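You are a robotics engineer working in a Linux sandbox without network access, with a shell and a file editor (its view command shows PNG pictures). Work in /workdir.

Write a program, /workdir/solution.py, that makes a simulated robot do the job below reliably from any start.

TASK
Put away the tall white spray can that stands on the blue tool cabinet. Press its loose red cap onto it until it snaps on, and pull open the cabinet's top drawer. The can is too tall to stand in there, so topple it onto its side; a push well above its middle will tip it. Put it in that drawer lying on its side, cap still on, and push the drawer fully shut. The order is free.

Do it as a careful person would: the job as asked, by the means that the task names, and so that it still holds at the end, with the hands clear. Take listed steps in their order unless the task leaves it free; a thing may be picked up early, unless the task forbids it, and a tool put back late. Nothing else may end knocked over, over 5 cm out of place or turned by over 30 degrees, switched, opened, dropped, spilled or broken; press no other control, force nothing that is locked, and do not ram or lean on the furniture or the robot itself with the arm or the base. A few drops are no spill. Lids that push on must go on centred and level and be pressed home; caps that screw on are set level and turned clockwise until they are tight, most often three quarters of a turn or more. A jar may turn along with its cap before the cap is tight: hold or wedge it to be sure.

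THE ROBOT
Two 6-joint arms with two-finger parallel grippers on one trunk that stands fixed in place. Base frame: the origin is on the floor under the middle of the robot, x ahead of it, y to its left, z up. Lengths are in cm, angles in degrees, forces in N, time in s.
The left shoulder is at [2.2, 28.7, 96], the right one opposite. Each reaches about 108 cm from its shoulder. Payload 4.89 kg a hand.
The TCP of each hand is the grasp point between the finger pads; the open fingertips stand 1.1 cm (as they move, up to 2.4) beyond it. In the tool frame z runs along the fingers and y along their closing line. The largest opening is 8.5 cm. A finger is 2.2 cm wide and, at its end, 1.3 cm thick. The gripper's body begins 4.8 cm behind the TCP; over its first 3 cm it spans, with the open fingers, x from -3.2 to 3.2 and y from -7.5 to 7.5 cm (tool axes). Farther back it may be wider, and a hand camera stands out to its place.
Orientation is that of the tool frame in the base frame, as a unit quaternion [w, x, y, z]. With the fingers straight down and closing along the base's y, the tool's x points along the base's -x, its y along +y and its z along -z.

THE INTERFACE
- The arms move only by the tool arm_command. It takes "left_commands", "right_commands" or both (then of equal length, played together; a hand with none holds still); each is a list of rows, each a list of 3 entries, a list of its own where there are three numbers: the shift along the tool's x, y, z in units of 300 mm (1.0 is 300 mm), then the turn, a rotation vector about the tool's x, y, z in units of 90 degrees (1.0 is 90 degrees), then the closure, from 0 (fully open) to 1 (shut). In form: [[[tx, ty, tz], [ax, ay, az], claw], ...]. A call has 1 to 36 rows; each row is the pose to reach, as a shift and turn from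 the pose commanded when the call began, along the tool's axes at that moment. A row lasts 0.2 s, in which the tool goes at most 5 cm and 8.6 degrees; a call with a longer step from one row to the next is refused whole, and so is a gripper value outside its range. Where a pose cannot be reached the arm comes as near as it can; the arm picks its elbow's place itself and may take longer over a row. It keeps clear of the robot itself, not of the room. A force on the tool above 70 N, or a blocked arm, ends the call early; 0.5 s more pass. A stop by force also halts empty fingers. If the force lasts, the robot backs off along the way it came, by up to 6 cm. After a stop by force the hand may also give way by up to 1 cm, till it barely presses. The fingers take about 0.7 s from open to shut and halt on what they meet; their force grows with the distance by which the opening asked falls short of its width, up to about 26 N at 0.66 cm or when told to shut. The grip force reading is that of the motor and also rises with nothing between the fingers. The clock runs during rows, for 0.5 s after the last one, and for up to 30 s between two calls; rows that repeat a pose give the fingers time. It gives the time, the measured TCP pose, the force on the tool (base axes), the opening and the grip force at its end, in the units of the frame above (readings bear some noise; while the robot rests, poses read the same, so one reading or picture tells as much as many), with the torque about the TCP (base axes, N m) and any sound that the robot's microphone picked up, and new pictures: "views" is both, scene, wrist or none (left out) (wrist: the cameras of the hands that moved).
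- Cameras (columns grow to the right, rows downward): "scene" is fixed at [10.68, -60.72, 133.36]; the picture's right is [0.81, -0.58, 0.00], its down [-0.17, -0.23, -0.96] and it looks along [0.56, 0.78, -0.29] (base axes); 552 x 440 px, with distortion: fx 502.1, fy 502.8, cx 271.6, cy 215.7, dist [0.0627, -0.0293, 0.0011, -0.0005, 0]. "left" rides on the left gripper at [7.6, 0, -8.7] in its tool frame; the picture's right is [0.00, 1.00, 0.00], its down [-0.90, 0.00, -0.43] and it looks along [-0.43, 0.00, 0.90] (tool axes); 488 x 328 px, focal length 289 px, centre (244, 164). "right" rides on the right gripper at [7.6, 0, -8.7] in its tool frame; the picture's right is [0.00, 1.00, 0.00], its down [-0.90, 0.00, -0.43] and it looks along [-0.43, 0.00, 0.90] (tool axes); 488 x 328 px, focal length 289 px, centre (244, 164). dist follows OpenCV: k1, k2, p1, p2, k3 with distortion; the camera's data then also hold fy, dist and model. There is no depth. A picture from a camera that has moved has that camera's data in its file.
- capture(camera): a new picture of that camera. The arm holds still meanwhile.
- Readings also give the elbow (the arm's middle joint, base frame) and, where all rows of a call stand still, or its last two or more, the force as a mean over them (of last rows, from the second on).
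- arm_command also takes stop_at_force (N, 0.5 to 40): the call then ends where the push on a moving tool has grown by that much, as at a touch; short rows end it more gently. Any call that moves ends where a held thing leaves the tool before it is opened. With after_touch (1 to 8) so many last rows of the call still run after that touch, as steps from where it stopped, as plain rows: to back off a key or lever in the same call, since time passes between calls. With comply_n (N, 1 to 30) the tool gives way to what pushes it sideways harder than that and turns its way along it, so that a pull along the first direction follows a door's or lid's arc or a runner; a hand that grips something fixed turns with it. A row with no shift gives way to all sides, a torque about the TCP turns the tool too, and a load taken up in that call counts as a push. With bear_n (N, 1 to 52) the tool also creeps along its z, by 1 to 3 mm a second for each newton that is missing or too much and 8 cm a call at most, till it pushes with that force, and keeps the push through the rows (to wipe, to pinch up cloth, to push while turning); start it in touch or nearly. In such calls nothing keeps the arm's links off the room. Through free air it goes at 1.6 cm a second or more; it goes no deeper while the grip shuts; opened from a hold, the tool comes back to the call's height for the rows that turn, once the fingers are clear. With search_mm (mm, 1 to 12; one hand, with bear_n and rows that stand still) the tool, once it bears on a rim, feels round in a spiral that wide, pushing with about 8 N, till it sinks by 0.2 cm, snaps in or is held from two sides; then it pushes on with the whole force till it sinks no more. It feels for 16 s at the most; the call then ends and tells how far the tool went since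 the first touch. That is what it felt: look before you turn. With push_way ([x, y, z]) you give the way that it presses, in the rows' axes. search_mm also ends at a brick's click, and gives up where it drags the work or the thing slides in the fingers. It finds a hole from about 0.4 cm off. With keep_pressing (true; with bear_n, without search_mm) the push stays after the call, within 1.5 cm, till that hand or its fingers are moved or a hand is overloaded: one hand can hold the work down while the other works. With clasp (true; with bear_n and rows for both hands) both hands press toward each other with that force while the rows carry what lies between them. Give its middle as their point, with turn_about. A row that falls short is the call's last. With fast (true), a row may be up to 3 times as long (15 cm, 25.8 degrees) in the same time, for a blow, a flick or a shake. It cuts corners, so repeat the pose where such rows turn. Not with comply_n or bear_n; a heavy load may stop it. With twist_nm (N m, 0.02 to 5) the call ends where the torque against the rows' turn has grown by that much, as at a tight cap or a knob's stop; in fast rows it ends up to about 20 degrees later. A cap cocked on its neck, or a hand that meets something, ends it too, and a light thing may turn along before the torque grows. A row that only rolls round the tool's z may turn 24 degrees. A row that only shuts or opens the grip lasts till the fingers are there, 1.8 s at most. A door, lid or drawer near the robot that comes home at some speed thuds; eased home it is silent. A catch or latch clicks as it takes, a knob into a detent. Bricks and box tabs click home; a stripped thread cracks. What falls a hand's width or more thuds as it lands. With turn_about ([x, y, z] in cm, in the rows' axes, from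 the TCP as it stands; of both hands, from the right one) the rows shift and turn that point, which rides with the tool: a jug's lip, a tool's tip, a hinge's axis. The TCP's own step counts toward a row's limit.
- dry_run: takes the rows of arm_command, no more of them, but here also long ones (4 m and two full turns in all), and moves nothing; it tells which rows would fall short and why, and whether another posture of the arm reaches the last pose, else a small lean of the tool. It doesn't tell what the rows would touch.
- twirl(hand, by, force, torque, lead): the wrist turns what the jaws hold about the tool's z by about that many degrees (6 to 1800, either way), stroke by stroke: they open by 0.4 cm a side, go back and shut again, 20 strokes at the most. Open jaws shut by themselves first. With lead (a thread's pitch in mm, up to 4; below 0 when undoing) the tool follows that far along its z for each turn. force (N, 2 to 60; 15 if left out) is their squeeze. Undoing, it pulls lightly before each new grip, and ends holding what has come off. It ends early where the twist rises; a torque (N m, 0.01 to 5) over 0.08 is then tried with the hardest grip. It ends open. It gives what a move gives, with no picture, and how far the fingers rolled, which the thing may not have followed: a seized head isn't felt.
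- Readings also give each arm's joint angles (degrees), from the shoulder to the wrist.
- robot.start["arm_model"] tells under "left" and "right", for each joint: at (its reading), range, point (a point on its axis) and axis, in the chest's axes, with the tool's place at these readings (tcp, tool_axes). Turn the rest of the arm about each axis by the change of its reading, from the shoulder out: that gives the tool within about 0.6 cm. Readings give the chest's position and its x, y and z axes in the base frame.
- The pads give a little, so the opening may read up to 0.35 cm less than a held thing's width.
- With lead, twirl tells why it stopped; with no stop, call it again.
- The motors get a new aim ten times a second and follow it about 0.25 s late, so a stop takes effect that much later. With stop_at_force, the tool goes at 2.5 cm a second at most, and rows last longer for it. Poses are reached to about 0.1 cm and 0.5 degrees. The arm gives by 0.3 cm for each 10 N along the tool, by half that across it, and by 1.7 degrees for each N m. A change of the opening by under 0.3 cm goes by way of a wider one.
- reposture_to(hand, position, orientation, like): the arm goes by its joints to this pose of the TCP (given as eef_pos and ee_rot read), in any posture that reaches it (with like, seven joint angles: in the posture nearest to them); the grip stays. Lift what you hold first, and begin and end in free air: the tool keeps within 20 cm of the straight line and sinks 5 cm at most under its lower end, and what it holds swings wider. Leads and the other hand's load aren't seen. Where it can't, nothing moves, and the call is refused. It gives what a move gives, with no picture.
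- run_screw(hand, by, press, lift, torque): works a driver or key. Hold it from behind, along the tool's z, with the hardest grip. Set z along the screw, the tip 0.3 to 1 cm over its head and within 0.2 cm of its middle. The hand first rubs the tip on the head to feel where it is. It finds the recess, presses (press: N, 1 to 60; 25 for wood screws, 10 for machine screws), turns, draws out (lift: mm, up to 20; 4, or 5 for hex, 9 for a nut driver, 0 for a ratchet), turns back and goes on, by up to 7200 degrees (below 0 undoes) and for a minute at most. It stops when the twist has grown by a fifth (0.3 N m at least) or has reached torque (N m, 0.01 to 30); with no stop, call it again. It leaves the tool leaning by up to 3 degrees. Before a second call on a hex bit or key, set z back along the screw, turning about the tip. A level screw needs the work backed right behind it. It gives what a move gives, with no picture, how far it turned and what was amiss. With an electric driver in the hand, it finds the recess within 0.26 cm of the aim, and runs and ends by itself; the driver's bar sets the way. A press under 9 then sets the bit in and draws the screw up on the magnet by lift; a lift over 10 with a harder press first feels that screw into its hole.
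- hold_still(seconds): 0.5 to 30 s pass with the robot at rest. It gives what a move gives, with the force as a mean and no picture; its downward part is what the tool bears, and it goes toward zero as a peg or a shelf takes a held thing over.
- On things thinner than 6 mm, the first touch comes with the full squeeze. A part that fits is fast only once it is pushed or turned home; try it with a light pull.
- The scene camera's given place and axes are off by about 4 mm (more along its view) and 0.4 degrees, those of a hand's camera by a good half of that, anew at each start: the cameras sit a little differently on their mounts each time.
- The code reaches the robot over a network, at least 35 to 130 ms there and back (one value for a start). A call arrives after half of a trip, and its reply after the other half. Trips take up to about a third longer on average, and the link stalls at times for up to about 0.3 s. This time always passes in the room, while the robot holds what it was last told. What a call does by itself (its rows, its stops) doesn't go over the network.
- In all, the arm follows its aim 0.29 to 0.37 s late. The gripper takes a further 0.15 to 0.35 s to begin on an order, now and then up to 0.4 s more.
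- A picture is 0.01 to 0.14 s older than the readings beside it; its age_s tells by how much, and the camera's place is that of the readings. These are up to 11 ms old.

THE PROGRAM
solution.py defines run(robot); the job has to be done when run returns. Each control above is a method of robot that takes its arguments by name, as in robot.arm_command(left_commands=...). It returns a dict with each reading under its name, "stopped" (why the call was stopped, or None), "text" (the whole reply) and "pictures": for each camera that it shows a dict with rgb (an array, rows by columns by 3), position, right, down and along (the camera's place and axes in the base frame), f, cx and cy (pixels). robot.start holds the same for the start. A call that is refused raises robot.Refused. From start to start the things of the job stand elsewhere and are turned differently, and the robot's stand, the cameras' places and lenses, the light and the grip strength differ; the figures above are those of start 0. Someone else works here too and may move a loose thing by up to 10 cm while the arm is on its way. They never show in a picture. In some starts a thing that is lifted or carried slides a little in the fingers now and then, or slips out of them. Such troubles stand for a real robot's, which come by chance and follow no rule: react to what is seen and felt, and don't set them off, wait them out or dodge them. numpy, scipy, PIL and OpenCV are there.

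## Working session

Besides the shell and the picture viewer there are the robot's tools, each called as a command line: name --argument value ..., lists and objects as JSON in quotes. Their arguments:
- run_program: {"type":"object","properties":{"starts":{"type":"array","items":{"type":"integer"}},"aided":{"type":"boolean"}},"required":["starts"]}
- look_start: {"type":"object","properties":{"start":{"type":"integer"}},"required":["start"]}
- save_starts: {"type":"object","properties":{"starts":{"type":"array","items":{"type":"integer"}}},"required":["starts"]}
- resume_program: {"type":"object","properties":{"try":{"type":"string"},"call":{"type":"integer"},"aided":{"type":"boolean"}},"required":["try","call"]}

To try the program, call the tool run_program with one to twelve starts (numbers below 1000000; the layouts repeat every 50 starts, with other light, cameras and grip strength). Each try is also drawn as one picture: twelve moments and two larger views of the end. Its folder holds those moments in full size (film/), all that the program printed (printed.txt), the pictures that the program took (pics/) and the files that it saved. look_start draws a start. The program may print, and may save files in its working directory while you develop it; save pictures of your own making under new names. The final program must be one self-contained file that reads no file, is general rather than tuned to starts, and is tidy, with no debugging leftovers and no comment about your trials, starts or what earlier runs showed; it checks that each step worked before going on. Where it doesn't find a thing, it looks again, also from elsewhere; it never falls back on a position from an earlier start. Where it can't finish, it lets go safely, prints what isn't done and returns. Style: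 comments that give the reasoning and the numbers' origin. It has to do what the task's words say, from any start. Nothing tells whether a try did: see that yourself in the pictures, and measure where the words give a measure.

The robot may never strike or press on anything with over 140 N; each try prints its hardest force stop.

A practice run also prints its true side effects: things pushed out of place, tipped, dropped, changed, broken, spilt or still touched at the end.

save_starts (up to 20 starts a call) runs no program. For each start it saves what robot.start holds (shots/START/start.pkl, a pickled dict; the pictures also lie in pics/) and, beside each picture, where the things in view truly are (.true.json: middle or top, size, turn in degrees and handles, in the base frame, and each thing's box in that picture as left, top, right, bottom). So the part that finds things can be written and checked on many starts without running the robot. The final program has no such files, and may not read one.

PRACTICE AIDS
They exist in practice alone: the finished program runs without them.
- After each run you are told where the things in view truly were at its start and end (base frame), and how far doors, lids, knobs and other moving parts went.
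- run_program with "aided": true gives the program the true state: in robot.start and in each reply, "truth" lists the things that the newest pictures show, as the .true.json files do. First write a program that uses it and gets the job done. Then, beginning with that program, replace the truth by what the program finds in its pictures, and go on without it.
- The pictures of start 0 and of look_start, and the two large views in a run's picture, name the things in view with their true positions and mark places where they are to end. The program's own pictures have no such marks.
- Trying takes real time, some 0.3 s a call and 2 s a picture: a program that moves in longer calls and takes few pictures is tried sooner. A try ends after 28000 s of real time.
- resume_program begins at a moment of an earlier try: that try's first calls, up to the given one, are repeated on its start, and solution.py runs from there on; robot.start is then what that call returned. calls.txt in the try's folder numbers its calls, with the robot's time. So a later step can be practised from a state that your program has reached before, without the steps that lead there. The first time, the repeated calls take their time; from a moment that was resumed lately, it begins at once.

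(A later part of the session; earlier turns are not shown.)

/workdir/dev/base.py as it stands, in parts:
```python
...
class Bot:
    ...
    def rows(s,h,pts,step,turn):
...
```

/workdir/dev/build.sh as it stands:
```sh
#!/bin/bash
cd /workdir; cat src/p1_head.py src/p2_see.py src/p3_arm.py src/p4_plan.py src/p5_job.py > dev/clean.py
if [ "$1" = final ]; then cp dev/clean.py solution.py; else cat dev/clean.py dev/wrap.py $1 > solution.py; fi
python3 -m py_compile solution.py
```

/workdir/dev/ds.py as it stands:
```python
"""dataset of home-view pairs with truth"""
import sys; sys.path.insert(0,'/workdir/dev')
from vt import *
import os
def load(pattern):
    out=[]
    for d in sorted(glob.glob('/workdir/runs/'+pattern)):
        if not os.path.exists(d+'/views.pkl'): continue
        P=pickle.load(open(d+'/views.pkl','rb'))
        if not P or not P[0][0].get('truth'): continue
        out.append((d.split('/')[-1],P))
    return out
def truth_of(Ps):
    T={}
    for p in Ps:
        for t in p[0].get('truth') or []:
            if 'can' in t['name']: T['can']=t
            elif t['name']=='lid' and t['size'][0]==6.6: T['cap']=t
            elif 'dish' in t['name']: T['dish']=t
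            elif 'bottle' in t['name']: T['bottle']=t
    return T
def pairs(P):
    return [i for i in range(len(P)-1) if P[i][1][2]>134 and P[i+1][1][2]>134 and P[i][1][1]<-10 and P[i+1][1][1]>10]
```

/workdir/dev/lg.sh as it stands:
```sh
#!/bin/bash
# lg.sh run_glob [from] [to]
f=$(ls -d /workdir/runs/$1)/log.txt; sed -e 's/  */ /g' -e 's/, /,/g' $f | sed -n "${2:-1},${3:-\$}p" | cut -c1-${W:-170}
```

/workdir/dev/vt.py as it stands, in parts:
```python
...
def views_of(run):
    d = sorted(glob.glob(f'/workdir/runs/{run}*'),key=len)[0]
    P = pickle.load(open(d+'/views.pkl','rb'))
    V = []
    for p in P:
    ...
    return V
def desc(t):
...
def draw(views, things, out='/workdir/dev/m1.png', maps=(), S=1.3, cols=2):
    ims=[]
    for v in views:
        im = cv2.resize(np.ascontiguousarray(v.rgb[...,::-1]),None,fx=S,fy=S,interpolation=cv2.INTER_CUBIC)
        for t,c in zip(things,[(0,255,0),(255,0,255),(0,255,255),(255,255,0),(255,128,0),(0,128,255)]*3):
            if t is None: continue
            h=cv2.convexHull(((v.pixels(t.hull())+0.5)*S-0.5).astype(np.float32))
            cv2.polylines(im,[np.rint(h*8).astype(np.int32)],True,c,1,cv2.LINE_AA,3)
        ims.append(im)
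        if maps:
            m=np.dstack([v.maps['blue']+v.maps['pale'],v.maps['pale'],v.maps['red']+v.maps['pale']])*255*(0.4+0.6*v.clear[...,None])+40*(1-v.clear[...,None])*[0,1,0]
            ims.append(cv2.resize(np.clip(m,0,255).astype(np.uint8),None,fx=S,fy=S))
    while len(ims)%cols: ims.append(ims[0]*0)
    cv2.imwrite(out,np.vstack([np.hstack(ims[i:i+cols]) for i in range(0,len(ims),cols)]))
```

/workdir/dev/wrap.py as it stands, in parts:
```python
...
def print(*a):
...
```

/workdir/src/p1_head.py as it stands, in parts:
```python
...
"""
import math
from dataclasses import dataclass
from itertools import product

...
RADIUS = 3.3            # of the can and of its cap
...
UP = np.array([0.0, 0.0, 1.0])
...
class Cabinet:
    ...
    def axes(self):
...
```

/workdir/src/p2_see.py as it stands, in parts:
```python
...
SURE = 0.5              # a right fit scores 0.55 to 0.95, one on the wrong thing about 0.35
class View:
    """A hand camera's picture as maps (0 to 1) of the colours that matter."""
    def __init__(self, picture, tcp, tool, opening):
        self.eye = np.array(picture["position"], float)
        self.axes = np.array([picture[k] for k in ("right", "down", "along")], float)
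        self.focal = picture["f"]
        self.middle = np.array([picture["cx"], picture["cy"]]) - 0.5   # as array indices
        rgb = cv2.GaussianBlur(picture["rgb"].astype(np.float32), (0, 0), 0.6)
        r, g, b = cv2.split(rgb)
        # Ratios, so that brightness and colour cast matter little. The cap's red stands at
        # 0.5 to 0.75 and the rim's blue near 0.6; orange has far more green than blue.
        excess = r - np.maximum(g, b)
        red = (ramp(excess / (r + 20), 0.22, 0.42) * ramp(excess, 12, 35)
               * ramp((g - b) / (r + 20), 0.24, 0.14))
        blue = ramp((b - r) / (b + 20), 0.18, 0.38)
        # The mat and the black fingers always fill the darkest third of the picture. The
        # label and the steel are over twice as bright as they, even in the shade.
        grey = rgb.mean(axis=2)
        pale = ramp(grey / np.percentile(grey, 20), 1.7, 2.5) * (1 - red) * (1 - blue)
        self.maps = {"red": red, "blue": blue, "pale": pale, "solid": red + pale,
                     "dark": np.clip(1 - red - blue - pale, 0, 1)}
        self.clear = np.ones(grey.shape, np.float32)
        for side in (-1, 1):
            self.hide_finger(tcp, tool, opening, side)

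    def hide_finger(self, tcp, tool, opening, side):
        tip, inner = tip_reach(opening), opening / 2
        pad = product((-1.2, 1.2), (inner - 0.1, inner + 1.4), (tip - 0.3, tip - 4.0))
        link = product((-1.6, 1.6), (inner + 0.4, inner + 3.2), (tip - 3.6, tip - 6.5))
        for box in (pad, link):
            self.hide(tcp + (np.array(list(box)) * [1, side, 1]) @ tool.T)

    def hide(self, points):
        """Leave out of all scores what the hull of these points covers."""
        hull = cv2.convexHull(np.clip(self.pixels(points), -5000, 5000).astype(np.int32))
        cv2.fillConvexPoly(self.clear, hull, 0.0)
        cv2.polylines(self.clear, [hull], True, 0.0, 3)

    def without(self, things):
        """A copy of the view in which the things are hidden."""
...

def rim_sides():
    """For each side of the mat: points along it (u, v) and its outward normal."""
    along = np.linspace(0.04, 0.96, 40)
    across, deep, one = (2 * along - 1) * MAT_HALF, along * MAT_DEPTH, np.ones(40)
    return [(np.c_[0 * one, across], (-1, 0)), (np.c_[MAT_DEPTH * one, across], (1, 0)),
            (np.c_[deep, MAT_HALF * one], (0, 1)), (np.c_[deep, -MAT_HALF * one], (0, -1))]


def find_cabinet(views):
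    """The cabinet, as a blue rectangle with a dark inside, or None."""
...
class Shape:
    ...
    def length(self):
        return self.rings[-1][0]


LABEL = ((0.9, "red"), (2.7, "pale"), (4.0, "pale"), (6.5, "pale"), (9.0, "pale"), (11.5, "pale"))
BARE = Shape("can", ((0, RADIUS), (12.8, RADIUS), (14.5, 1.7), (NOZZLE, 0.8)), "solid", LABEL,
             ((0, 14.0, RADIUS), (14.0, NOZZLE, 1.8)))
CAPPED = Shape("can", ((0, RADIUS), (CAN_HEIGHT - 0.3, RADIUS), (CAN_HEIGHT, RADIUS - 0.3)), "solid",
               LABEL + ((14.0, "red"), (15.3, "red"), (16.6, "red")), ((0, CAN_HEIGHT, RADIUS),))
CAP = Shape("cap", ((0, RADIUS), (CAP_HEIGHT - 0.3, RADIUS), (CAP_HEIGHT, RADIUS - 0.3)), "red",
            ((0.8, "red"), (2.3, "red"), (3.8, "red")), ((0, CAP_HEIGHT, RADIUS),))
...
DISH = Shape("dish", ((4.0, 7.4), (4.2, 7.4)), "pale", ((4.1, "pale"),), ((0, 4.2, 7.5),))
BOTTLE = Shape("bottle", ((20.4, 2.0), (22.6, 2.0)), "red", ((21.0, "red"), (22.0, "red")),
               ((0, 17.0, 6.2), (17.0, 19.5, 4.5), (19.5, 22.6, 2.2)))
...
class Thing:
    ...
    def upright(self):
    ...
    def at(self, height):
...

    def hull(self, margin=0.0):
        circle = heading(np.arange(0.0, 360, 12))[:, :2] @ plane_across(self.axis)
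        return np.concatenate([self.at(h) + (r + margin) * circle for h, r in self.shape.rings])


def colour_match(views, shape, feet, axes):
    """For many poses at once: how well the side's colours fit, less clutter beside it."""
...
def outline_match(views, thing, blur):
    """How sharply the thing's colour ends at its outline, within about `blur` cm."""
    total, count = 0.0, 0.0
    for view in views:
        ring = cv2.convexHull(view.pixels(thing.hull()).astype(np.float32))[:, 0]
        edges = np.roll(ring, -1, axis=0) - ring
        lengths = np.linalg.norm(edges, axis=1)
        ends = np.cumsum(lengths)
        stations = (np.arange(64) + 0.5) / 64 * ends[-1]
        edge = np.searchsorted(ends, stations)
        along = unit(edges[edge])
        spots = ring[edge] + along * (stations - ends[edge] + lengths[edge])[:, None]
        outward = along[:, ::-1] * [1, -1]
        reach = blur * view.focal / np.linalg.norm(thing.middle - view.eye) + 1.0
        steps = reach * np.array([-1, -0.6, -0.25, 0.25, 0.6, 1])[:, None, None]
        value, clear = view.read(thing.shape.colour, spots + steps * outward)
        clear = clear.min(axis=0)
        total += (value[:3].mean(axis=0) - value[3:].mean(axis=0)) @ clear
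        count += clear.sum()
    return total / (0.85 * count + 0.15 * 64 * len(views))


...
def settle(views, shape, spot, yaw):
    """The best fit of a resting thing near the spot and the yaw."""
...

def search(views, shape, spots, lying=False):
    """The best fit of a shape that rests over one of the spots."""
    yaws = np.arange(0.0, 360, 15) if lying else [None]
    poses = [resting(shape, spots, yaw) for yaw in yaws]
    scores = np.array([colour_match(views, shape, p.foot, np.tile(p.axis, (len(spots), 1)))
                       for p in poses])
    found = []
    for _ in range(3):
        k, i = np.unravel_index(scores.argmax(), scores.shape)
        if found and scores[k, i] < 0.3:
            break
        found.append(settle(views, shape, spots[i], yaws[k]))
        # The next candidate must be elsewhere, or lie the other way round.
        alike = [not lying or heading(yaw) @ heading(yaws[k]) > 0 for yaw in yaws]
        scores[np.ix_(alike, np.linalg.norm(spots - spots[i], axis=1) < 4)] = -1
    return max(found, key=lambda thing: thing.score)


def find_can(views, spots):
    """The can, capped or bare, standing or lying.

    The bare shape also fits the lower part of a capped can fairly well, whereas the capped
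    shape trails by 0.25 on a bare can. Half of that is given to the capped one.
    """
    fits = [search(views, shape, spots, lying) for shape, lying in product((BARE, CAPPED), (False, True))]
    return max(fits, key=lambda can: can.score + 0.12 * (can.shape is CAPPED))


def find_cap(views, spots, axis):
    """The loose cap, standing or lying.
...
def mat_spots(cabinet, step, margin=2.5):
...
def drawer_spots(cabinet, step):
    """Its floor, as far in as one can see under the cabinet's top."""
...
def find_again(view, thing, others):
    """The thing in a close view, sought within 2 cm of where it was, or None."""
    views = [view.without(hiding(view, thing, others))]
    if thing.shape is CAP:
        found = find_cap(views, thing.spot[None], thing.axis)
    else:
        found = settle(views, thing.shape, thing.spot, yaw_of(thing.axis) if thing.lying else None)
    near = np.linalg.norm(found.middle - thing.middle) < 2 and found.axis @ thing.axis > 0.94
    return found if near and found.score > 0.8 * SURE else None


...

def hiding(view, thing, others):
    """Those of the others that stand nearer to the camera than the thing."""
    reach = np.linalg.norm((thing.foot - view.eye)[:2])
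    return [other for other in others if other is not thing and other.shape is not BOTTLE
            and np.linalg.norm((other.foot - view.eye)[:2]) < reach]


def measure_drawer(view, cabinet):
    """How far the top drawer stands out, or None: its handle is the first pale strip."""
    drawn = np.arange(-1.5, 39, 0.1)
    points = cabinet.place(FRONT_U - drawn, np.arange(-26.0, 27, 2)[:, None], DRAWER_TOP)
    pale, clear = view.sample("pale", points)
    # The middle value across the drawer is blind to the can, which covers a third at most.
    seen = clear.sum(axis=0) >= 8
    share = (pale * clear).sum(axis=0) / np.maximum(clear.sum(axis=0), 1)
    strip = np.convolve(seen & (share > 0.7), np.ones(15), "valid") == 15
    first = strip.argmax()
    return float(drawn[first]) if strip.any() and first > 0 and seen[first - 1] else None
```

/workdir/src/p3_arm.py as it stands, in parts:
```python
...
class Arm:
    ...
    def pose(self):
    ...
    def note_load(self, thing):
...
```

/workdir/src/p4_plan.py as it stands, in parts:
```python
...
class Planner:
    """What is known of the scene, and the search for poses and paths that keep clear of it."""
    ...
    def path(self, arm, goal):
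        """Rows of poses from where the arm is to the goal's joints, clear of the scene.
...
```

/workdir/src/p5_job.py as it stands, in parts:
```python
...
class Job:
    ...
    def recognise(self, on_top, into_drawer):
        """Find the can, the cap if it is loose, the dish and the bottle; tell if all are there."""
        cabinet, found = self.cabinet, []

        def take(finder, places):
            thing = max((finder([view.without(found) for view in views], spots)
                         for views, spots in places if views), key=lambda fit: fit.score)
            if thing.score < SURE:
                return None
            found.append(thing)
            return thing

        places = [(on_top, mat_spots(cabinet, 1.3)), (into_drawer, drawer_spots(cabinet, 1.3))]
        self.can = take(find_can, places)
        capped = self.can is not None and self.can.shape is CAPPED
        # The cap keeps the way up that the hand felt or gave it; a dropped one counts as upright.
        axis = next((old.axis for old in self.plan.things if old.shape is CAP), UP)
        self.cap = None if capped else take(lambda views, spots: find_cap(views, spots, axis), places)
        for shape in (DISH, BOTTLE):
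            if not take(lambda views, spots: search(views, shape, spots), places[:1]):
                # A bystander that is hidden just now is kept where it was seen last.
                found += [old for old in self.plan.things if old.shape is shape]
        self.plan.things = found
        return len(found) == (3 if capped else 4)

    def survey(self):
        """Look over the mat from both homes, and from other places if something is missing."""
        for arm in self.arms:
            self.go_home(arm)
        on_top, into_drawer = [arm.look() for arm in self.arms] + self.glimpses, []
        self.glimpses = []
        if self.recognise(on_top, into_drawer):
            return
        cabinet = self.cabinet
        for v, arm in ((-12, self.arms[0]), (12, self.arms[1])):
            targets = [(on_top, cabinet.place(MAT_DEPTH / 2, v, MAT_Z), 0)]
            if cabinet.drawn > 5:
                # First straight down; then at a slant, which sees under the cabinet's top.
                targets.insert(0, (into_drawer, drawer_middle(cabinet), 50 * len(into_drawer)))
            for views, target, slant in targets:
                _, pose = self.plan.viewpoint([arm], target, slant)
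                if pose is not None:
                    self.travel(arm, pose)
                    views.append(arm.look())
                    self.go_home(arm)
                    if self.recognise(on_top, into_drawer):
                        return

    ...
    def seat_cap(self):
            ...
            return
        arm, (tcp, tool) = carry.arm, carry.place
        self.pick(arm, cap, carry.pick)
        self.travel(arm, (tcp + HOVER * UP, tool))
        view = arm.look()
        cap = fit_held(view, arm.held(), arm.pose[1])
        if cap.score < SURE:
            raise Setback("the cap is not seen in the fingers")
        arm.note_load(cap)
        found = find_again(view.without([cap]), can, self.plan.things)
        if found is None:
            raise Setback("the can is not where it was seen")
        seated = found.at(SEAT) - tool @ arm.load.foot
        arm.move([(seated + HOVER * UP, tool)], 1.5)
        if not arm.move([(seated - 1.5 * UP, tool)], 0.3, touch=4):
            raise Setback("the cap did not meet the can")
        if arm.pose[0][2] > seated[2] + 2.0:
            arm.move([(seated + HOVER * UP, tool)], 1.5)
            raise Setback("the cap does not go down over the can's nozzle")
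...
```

```bash
cd /workdir; cat > dev/ev.py <<'E'
import sys; sys.path.insert(0,'/workdir/dev')
from ds import *
from multiprocessing import Pool
EXTRA={'025_start6':[88.6,9.6],'025_start5':[85.3,4.2],'023_start12':[78.3,-21.7]}
def cases(pattern):
    C=[]
    for n,P in load(pattern):
        seen=[]
        for i in pairs(P):
            T=truth_of(P[i:i+2])
            if 'can' not in T or T['can']['centre'][2]<96: continue
            c=np.array(T['can']['centre']); capped='cap' in T and np.linalg.norm(c-T['cap']['centre'])<7.5
            key=(i==0,capped,tuple(np.round(c/3)))
            if key in seen: continue
            seen.append(key); C.append((n,P[:2],P[i:i+2],i,c,capped))
    for n,xy in EXTRA.items():
        P=pickle.load(open(f'/workdir/runs/{n}/views.pkl','rb'))
        for i in (0,3): C.append((n,P[:2],P[i:i+2],i,np.array(xy+[104.1]),False))
    return C
def one(c):
    n,P0,Ps,i,centre,capped=c
    cab=find_cabinet([View(*p) for p in P0]); vs=[View(*p) for p in Ps]
    job=Job.__new__(Job); job.plan=Planner([]); job.plan.cabinet=cab
    job.recognise(vs,[]); f=job.can
    ok=f is not None and (f.shape is CAPPED)==capped and np.linalg.norm(f.at(8.1)-centre)<1.5
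    # the can painted out: what is found then?
    g=None
    if ok:
        for v in vs:
            w=v.without([Thing(f.shape,f.foot,f.axis)]); m=(w.clear<0.5)&(v.clear>0.5); m=cv2.dilate(m.astype(np.uint8),np.ones((3,3)))
            for k in v.maps: v.maps[k]=cv2.inpaint((v.maps[k]*255).astype(np.uint8),m,2,cv2.INPAINT_NS).astype(np.float32)/255
        clean.SURE=0.0; job.plan.things=[]; job.recognise(vs,[]); g=job.can; clean.SURE=SURE
    return n,i,ok,desc(f),f.score if f else 0,desc(g),g.score if g else 0
if __name__=='__main__':
    R=Pool(2).map(one,cases(sys.argv[1]))
    print(len(R),'bad:',[r[:2]+(r[3],) for r in R if not r[2]])
    print('true low',[(r[0][4:],r[1],r[3]) for r in sorted([r for r in R if r[2]],key=lambda r:r[4])[:6]])
    print('false high',[(r[0][4:],r[1],r[5]) for r in sorted(R,key=lambda r:-r[6])[:6]], 'median',np.median([r[6] for r in R]))
E
time OMP_NUM_THREADS=1 python3 dev/ev.py '026*'
```

```text
53 bad: [('026_start0', 11, 'CAPPED[73.0, 1.7, 104.8]s0.82'), ('026_start0', 14, 'CAPPED[81.6, 4.0, 99.3]ax[0.97, 0.26, 0.0]s0.77'), ('026_start13', 11, 'None'), ('026_start13', 18, 'CAPPED[80.6, 1.5, 99.3]ax[0.15, -0.99, 0.0]s0.77'), ('026_start13', 21, 'CAPPED[51.8, -1.9, 99.3]ax[0.05, -1.0, 0.0]s0.79'), ('026_start14', 11, 'CAPPED[68.6, 7.0, 104.8]s0.87'), ('026_start14', 14, 'CAPPED[79.0, 5.9, 99.3]ax[0.97, -0.23, 0.0]s0.70'), ('026_start15', 11, 'CAPPED[71.1, 6.5, 99.3]ax[0.85, -0.53, 0.0]s0.81'), ('026_start17', 11, 'CAPPED[66.9, -8.9, 99.3]ax[-0.32, 0.95, 0.0]s0.86'), ('026_start18', 11, 'CAPPED[59.7, 11.5, 99.3]ax[0.75, -0.66, 0.0]s0.78'), ('026_start19', 11, 'CAPPED[68.2, 13.7, 99.3]ax[0.05, -1.0, 0.0]s0.85'), ('026_start20', 11, 'CAPPED[65.6, -4.7, 99.3]ax[-0.43, 0.9, 0.0]s0.76'), ('026_start22', 11, 'CAPPED[70.0, 5.7, 99.3]ax[-0.26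, -0.97, 0.0]s0.85'), ('026_start24', 11, 'CAPPED[83.9, 3.5, 104.8]s0.67'), ('026_start24', 14, 'CAPPED[69.9, 4.3, 104.8]s0.84'), ('026_start24', 17, 'CAPPED[77.5, 9.2, 99.3]ax[0.83, 0.56, 0.0]s0.75'), ('026_start28', 11, 'CAPPED[71.3, 2.7, 104.8]s0.77'), ('026_start28', 14, 'CAPPED[70.5, -6.3, 99.3]ax[-0.13, -0.99, 0.0]s0.84'), ('025_start6', 0, 'None')]
true low [('start6', 3, 'BARE[88.3, 9.6, 104.1]s0.55'), ('start28', 3, 'BARE[85.8, 0.1, 104.1]s0.55'), ('start14', 3, 'BARE[84.8, 11.1, 104.1]s0.60'), ('start13', 3, 'BARE[74.6, 8.7, 104.1]s0.62'), ('start20', 8, 'CAPPED[70.1, -12.7, 104.8]s0.62'), ('start28', 0, 'BARE[85.6, 0.1, 104.1]s0.63')]
false high [('start15', 8, 'BARE[76.9, -18.5, 99.3]ax[0.8, 0.6, 0.0]s0.46'), ('start28', 0, 'CAPPED[75.3, -10.6, 99.3]ax[-0.64, 0.77, 0.0]s0.43'), ('start17', 0, 'CAPPED[77.8, -11.3, 99.3]ax[-0.58, 0.82, 0.0]s0.43'), ('start19', 3, 'CAPPED[73.8, -10.0, 99.3]ax[-0.71, 0.7, 0.0]s0.42'), ('start5', 0, 'CAPPED[74.6, -15.3, 99.3]ax[-0.62, 0.79, 0.0]s0.42'), ('start16', 0, 'CAPPED[81.8, -9.0, 99.3]ax[-0.81, 0.58, 0.0]s0.42')] median 0.37035679817199707
real	2m15.317s
user	4m21.131s
sys	0m0.439s
```

```bash
cd /workdir; sed -i "s/capped='cap' in T and np.linalg.norm(c-T\['cap'\]\['centre'\])<7.5/capped=np.linalg.norm(c-T['cap']['centre'])<7.5 if 'cap' in T else i>7/" dev/ev.py; cat > /tmp/a.py <<'E'
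import sys; sys.path.insert(0,'/workdir/dev')
from vt import *
V=views_of('026_start13'); cab=find_cabinet(V[:2]); vs=V[11:13]
t=settle(vs,CAPPED,np.array([74.7,8.9,96]),None); print(desc(t),outline_match(vs,t,0.4),desc(find_can(vs,mat_spots(cab,1.3))))
W=views_of('026_start28')[3:5]
t2=settle(W,BARE,np.array([85.6,0.1,96]),None); print(desc(t2),outline_match(W,t2,0.4))
draw(vs+W[:1],[],maps=1,S=1.2)
E
python3 /tmp/a.py; dev/lg.sh 026_start13 | grep -B3 -A12 "recognise False" | head -30
```

```text
CAPPED[75.2, 6.4, 104.8]s0.19 0.16701828 CAPPED[79.2, 10.5, 104.8]s0.42
BARE[85.8, 0.1, 104.1]s0.55 0.38865107
67 l14 [37.8,29.8,137.1] 
68 capture right v11 
69 capture left v12 
 recognise False DISH[65.3,-21.9,98.1]s0.74 BOTTLE[65.2,19.4,107.3]s0.75 
71 r9 [35.4,2.0,123.8] 
72 capture right v13 
74 r9 [38.1,-30.1,136.7] 
 find_can CAPPED[44.3,-23.6,88.5]ax[-0.01,1.0,0.0]s0.13 
 recognise False DISH[65.3,-21.9,98.1]s0.74 BOTTLE[65.2,19.4,107.3]s0.75 
76 r8 [58.0,-9.9,128.9] 
77 r1 [58.3,-10.3,129.1] 
78 capture right v14 
80 r8 [38.1,-30.2,137.1] 
 find_can CAPPED[44.3,-23.6,88.5]ax[-0.01,1.0,0.0]s0.13 
 recognise False DISH[65.2,-21.9,98.1]s0.77 BOTTLE[65.2,19.3,107.3]s0.67 
82 l10 [17.7,1.6,118.7] 
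83 capture left v15 
85 l10 [37.7,29.8,137.1] 
 recognise False DISH[65.2,-21.9,98.1]s0.77 BOTTLE[65.2,19.3,107.3]s0.67 
87 l9 [65.9,13.6,125.2] 
88 capture left v16 
90 l9 [37.8,29.8,136.9] 
 recognise True CAPPED[79.2,10.7,104.8]s0.54 DISH[65.2,-21.9,98.1]s0.71 BOTTLE[65.4,19.4,107.3]s0.75 
 push 2.4 left [ 6.123234e-17 -1.000000e+00 0.000000e+00] 
92 l17 [79.0,17.1,118.8] 
93 l1 [79.2,17.6,119.0] 
94 capture left v17 
 find_again CAPPED[79.2,10.7,104.8]s0.54 -> CAPPED[79.3,10.5,104.8]s0.81 
95 l4 [79.3,17.4,119.0] w2.5 
96 l6 [79.4,17.6,113.2] w2.5 5 
```

View /workdir/dev/m1.png

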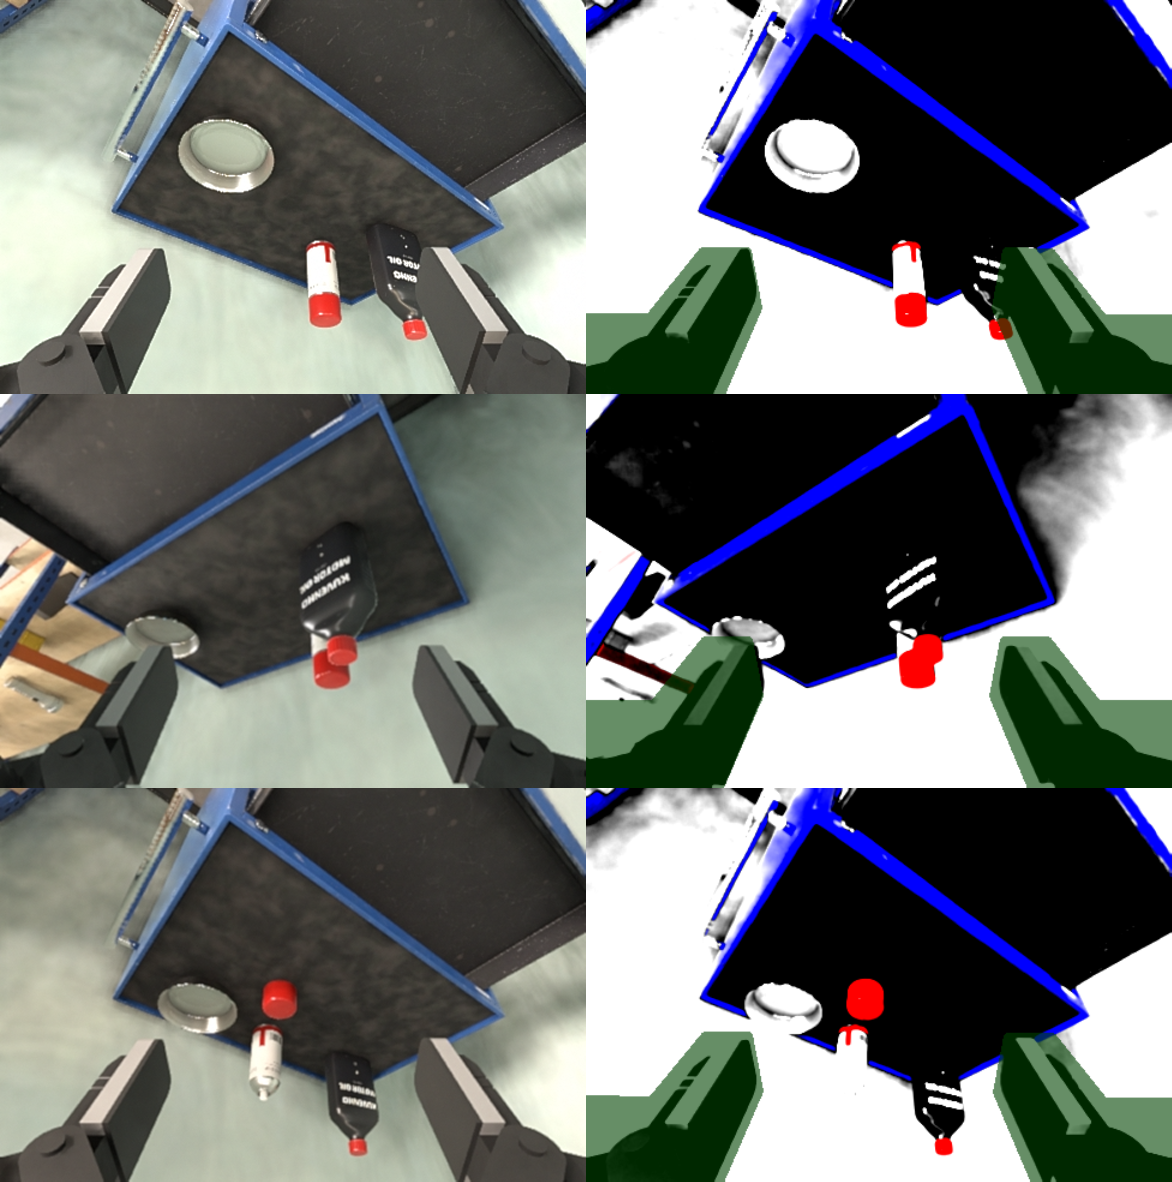

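```bash
cd /workdir; python3 - <<'E'
def rep(a,b):
    global s
    assert s.count(a)==1,(a,s.count(a)); s=s.replace(a,b)
def cut(a,b,new=''):
    global s
    i=s.index(a); j=s.index(b,i); s=s[:i]+new+s[j:]
p='src/p2_see.py'; s=open(p).read()
rep("self.clear = np.ones(grey.shape, np.float32)","self.sight = np.full(grey.shape, 1000, np.float32)     # how far each pixel can see")
rep("self.hide(tcp + (np.array(list(box)) * [1, side, 1]) @ tool.T)","self.hide(tcp + (np.array(list(box)) * [1, side, 1]) @ tool.T, 0.0)")
cut("    def hide(self, points):","def rim_sides",'''    def hide(self, points, distance):
        """Leave out of all scores what is beyond that distance within the points' hull."""
        hull = cv2.convexHull(np.clip(self.pixels(points), -5000, 5000).astype(np.int32))
        cover = cv2.fillConvexPoly(self.sight.copy(), hull, distance)
        self.sight = np.minimum(self.sight, cv2.polylines(cover, [hull], True, distance, 3))

    def past(self, things):
        """A copy of the view in which the things hide their own place and what is behind."""
        other = copy(self)
        for thing in things:
            other.hide(thing.hull(thing.shape.corners), self.distance(thing.middle) - RADIUS - 1)
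        return other

    def distance(self, points):
        """From the camera, measured level: so all of an upright thing is equally far."""
        return np.linalg.norm((points - self.eye)[..., :2], axis=-1)

    def pixels(self, points):
        seen = (points - self.eye) @ self.axes.T
        return self.middle + self.focal * seen[..., :2] / np.maximum(seen[..., 2:], 0.05)

    def read(self, colour, pixels, distance):
        """A map's values at the pixels, and whether they can see to that distance."""
        flat = pixels.reshape(-1, 2).astype(np.float32)
        # remap takes at most 32767 columns, so the list is folded into rows.
        folded = np.resize(flat, (-(-len(flat) // 256), 256, 2))
        values, sight = (
            cv2.remap(image, folded, None, blend).ravel()[:len(flat)].reshape(pixels.shape[:-1])
            for image, blend in ((self.maps[colour], cv2.INTER_LINEAR), (self.sight, cv2.INTER_NEAREST)))
        return values, (sight > distance).astype(np.float32)

    def sample(self, colour, points):
        return self.read(colour, self.pixels(points), self.distance(points))


''')
rep('''        return self.rings[-1][0]
''','''        return self.rings[-1][0]

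    @property
    def corners(self):
        """Rings round all of its bulk."""
        return [(h, r + 0.2) for bottom, top, r in self.bulk for h in (bottom, top)]
''')
rep('''    def hull(self, margin=0.0):
''','''    def hull(self, rings):
''')
rep("[self.at(h) + (r + margin) * circle for h, r in self.shape.rings]","[self.at(h) + r * circle for h, r in rings]")
rep("view.pixels(thing.hull())","view.pixels(thing.hull(thing.shape.rings))")
rep('''        value, clear = view.read(thing.shape.colour, spots + steps * outward)
        clear = clear.min(axis=0)
        total += (value[:3].mean(axis=0) - value[3:].mean(axis=0)) @ clear
        count += clear.sum()
''','''        contrast = -1.0
        # Against the pale wall only a thing's red parts stand out.
        for colour in {thing.shape.colour, "red"}:
            value, clear = view.read(colour, spots + steps * outward, view.distance(thing.middle))
            contrast = np.maximum(contrast, value[:3].mean(axis=0) - value[3:].mean(axis=0))
        clear = clear.min(axis=0)
        total, count = total + contrast @ clear, count + clear.sum()
''')
rep('''def search(views, shape, spots, lying=False):
    """The best fit of a shape that rests over one of the spots."""''','''def search(views, shape, spots, lying=False, others=()):
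    """The best fit of a shape that rests over one of the spots, and not inside the others."""''')
rep('''    found = []
    for _ in range(3):''','''    for other, (pose, row), share in product(others, zip(poses, scores), (0.1, 0.5, 0.9)):
        row[other.distance(pose.at(share * shape.length)) < 0] = -1
    found = []
    for _ in range(4):''')
rep("def find_can(views, spots):","def find_can(views, spots, others=()):")
rep("fits = [search(views, shape, spots, lying) for shape, lying in product((BARE, CAPPED), (False, True))]","fits = [search(views, shape, spots, lying, others)\n            for shape, lying in product((BARE, CAPPED), (False, True))]")
rep("views = [view.without(hiding(view, thing, others))]","views = [view.past(other for other in others if other is not thing and other.shape is not DISH)]")
cut("def hiding(","def measure_drawer")
open(p,'w').write(s)
p='src/p1_head.py'; s=open(p).read()
rep("import math\n","import math\nfrom copy import copy\n")
open(p,'w').write(s)
p='src/p5_job.py'; s=open(p).read()
cut('''        cabinet, found = self.cabinet, []

        def take''','''    def survey''','''        cabinet, known = self.cabinet, {thing.shape: thing for thing in self.plan.things}
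        places = [(on_top, mat_spots(cabinet, 1.3)), (into_drawer, drawer_spots(cabinet, 1.3))]

        def best(finder, hiders, places):
            thing = max((finder([view.past(filter(None, hiders)) for view in views], spots)
                         for views, spots in places if views), key=lambda fit: fit.score)
            return thing if thing.score > SURE else None

        # A bystander that is hidden just now is kept where it was seen last.
        bottle, dish = (best(lambda views, spots: search(views, shape, spots), [], places[:1])
                        or known.get(shape) for shape in (BOTTLE, DISH))
        can = best(lambda views, spots: find_can(views, spots, [dish] if dish else []), [bottle], places)
        capped = can is not None and can.shape is CAPPED
        # The cap keeps the way up that the hand felt or gave it; a dropped one counts as upright.
        axis = known[CAP].axis if CAP in known else UP
        cap = None if capped else best(lambda views, spots: find_cap(views, spots, axis), [bottle, can], places)
        self.can, self.cap = can, cap
        self.plan.things = list(filter(None, (can, cap, dish, bottle)))
        return len(self.plan.things) == (3 if capped else 4)

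''')
rep("find_again(view.without([cap]), can, self.plan.things)","find_again(view, can, self.plan.things)")
rep('''        arm.note_load(cap)
''','''        arm.note_load(cap)
        view.hide(cap.hull(CAP.corners), 0.0)
''')
open(p,'w').write(s)
p='dev/ev.py'; s=open(p).read()
rep("w=v.without([Thing(f.shape,f.foot,f.axis)]); m=(w.clear<0.5)&(v.clear>0.5);","w=v.past([Thing(f.shape,f.foot,f.axis)]); m=(w.sight<999)&(v.sight>999);")
rep("    # the can painted","""    T=truth_of(list(P0)+list(Ps)); got={t.shape.name:t for t in job.plan.things}
    for k in ('dish','bottle','cap'):
        if k in T and not (k=='cap' and (capped or i>3)) and (k not in got or np.linalg.norm((got[k].middle-T[k]['centre'])[:2])>1.5): print(n,i,k,T[k]['centre'],desc(got.get(k)))
    # the can painted""")
open(p,'w').write(s)
p='dev/vt.py'; s=open(p).read()
s=s.replace("t.hull()","t.hull(t.shape.rings)").replace("v.clear[...,None]","(v.sight>999)[...,None]")
open(p,'w').write(s)
E
dev/build.sh; time OMP_NUM_THREADS=1 python3 dev/ev.py '026*'
```

```text
60 bad: [('026_start16', 9, 'BARE[61.1, 6.2, 104.1]s0.85'), ('025_start6', 0, 'None')]
true low [('start28', 3, 'BARE[85.8, 0.1, 104.1]s0.55'), ('start6', 3, 'BARE[88.3, 9.5, 104.1]s0.56'), ('start28', 0, 'BARE[85.6, 0.1, 104.1]s0.63'), ('start14', 3, 'BARE[84.8, 11.2, 104.1]s0.65'), ('start14', 0, 'BARE[85.1, 11.1, 104.1]s0.65'), ('start24', 3, 'BARE[88.4, 4.3, 104.1]s0.66')]
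false high [('start13', 18, 'BARE[96.5, -20.9, 99.3]ax[-0.01, 1.0, 0.0]s0.51'), ('start13', 21, 'BARE[96.5, -21.3, 99.3]ax[0.0, 1.0, 0.0]s0.51'), ('start0', 0, 'BARE[85.5, -39.0, 99.3]ax[-1.0, 0.03, 0.0]s0.46'), ('start19', 3, 'CAPPED[74.3, -9.6, 99.3]ax[-0.79, 0.62, 0.0]s0.41'), ('start24', 8, 'BARE[105.9, 8.5, 99.3]ax[-0.35, 0.94, 0.0]s0.40'), ('start24', 11, 'BARE[105.9, 9.5, 99.3]ax[-0.3, 0.95, 0.0]s0.40')] median 0.29638664424419403
real	3m39.654s
user	7m0.962s
sys	0m0.418s
```

```bash
cd /workdir; python3 - <<'E'
def rep(a,b):
    global s
    assert s.count(a)==1,(a,s.count(a)); s=s.replace(a,b)
p='src/p2_see.py'; s=open(p).read()
rep('''        found.append(settle(views, shape, spots[i], yaws[k]))
''','''        found.append(settle(views, shape, spots[i], yaws[k]))
        if np.linalg.norm(spots - found[-1].spot, axis=1).min() > 2.5:
            found[-1].score = 0.0       # it has strayed off its support
''')
open(p,'w').write(s)
E
dev/build.sh; cat > /tmp/a.py <<'E'
import sys; sys.path.insert(0,'/workdir/dev')
from vt import *
V=views_of('025_start6'); cab=find_cabinet(V[:2]); vs=V[:2]; sp=mat_spots(cab,1.3)
b=search(vs,BOTTLE,sp); d=search(vs,DISH,sp); print(desc(b),desc(d))
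ws=[v.past([b]) for v in vs]
t=settle(ws,BARE,np.array([88.6,9.6,96]),None); print(desc(t),[ (outline_match([v],t,0.4),colour_match([v],BARE,t.foot[None],t.axis[None])) for v in ws])
print(desc(search(ws,BARE,sp,False,[d])))
draw(ws,[t],maps=1,S=1.2)
E
python3 /tmp/a.py
```

```text
BOTTLE[85.8, 22.9, 107.3]s0.79 DISH[85.8, -17.9, 98.1]s0.77
BARE[88.9, 9.4, 104.1]s0.51 [(np.float32(0.39494637), array([0.49573207], dtype=float32)), (np.float32(0.39628792), array([0.6783214], dtype=float32))]
BARE[88.9, 9.4, 104.1]s0.52
```

View /workdir/dev/m1.png

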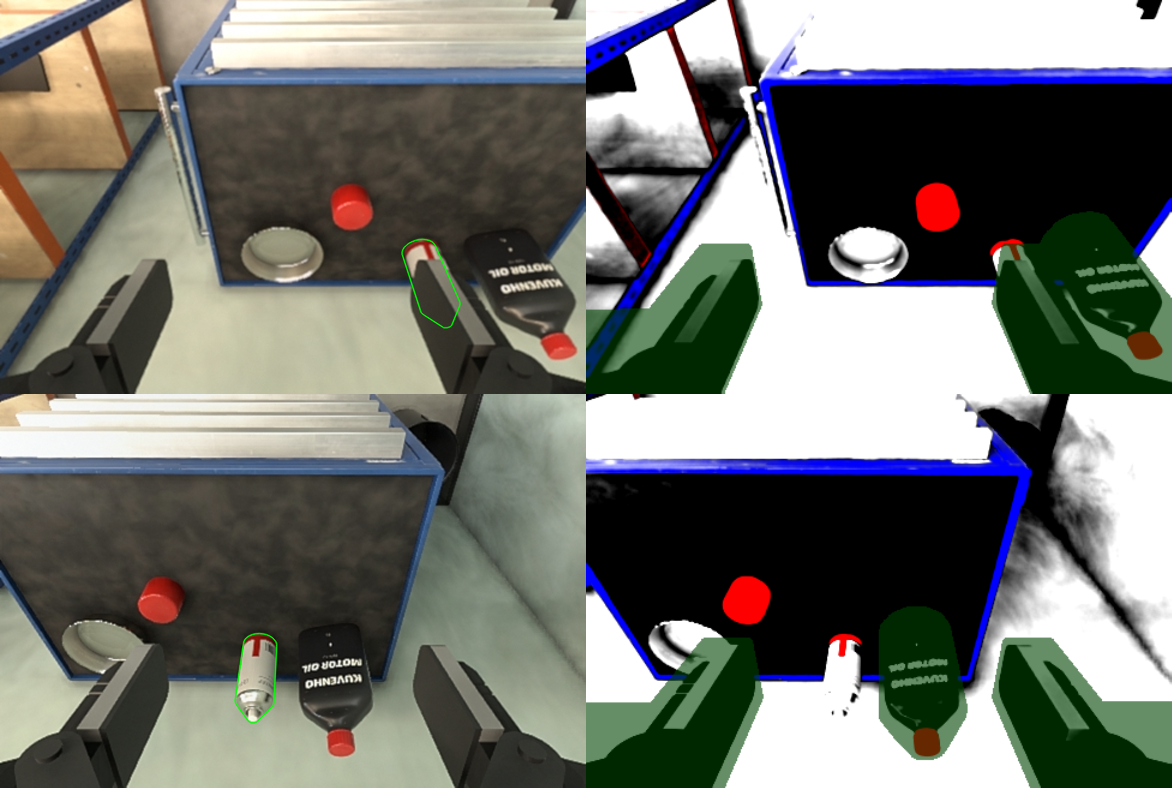

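```bash
cd /workdir; sed -i 's/^SURE = 0.5  .*/SURE = 0.46             # a right fit scores 0.5 to 0.95, one on the wrong thing up to 0.4/' src/p2_see.py; dev/build.sh; grep -n "^SURE" solution.py
```

```text
115:SURE = 0.46             # a right fit scores 0.5 to 0.95, one on the wrong thing up to 0.4
```

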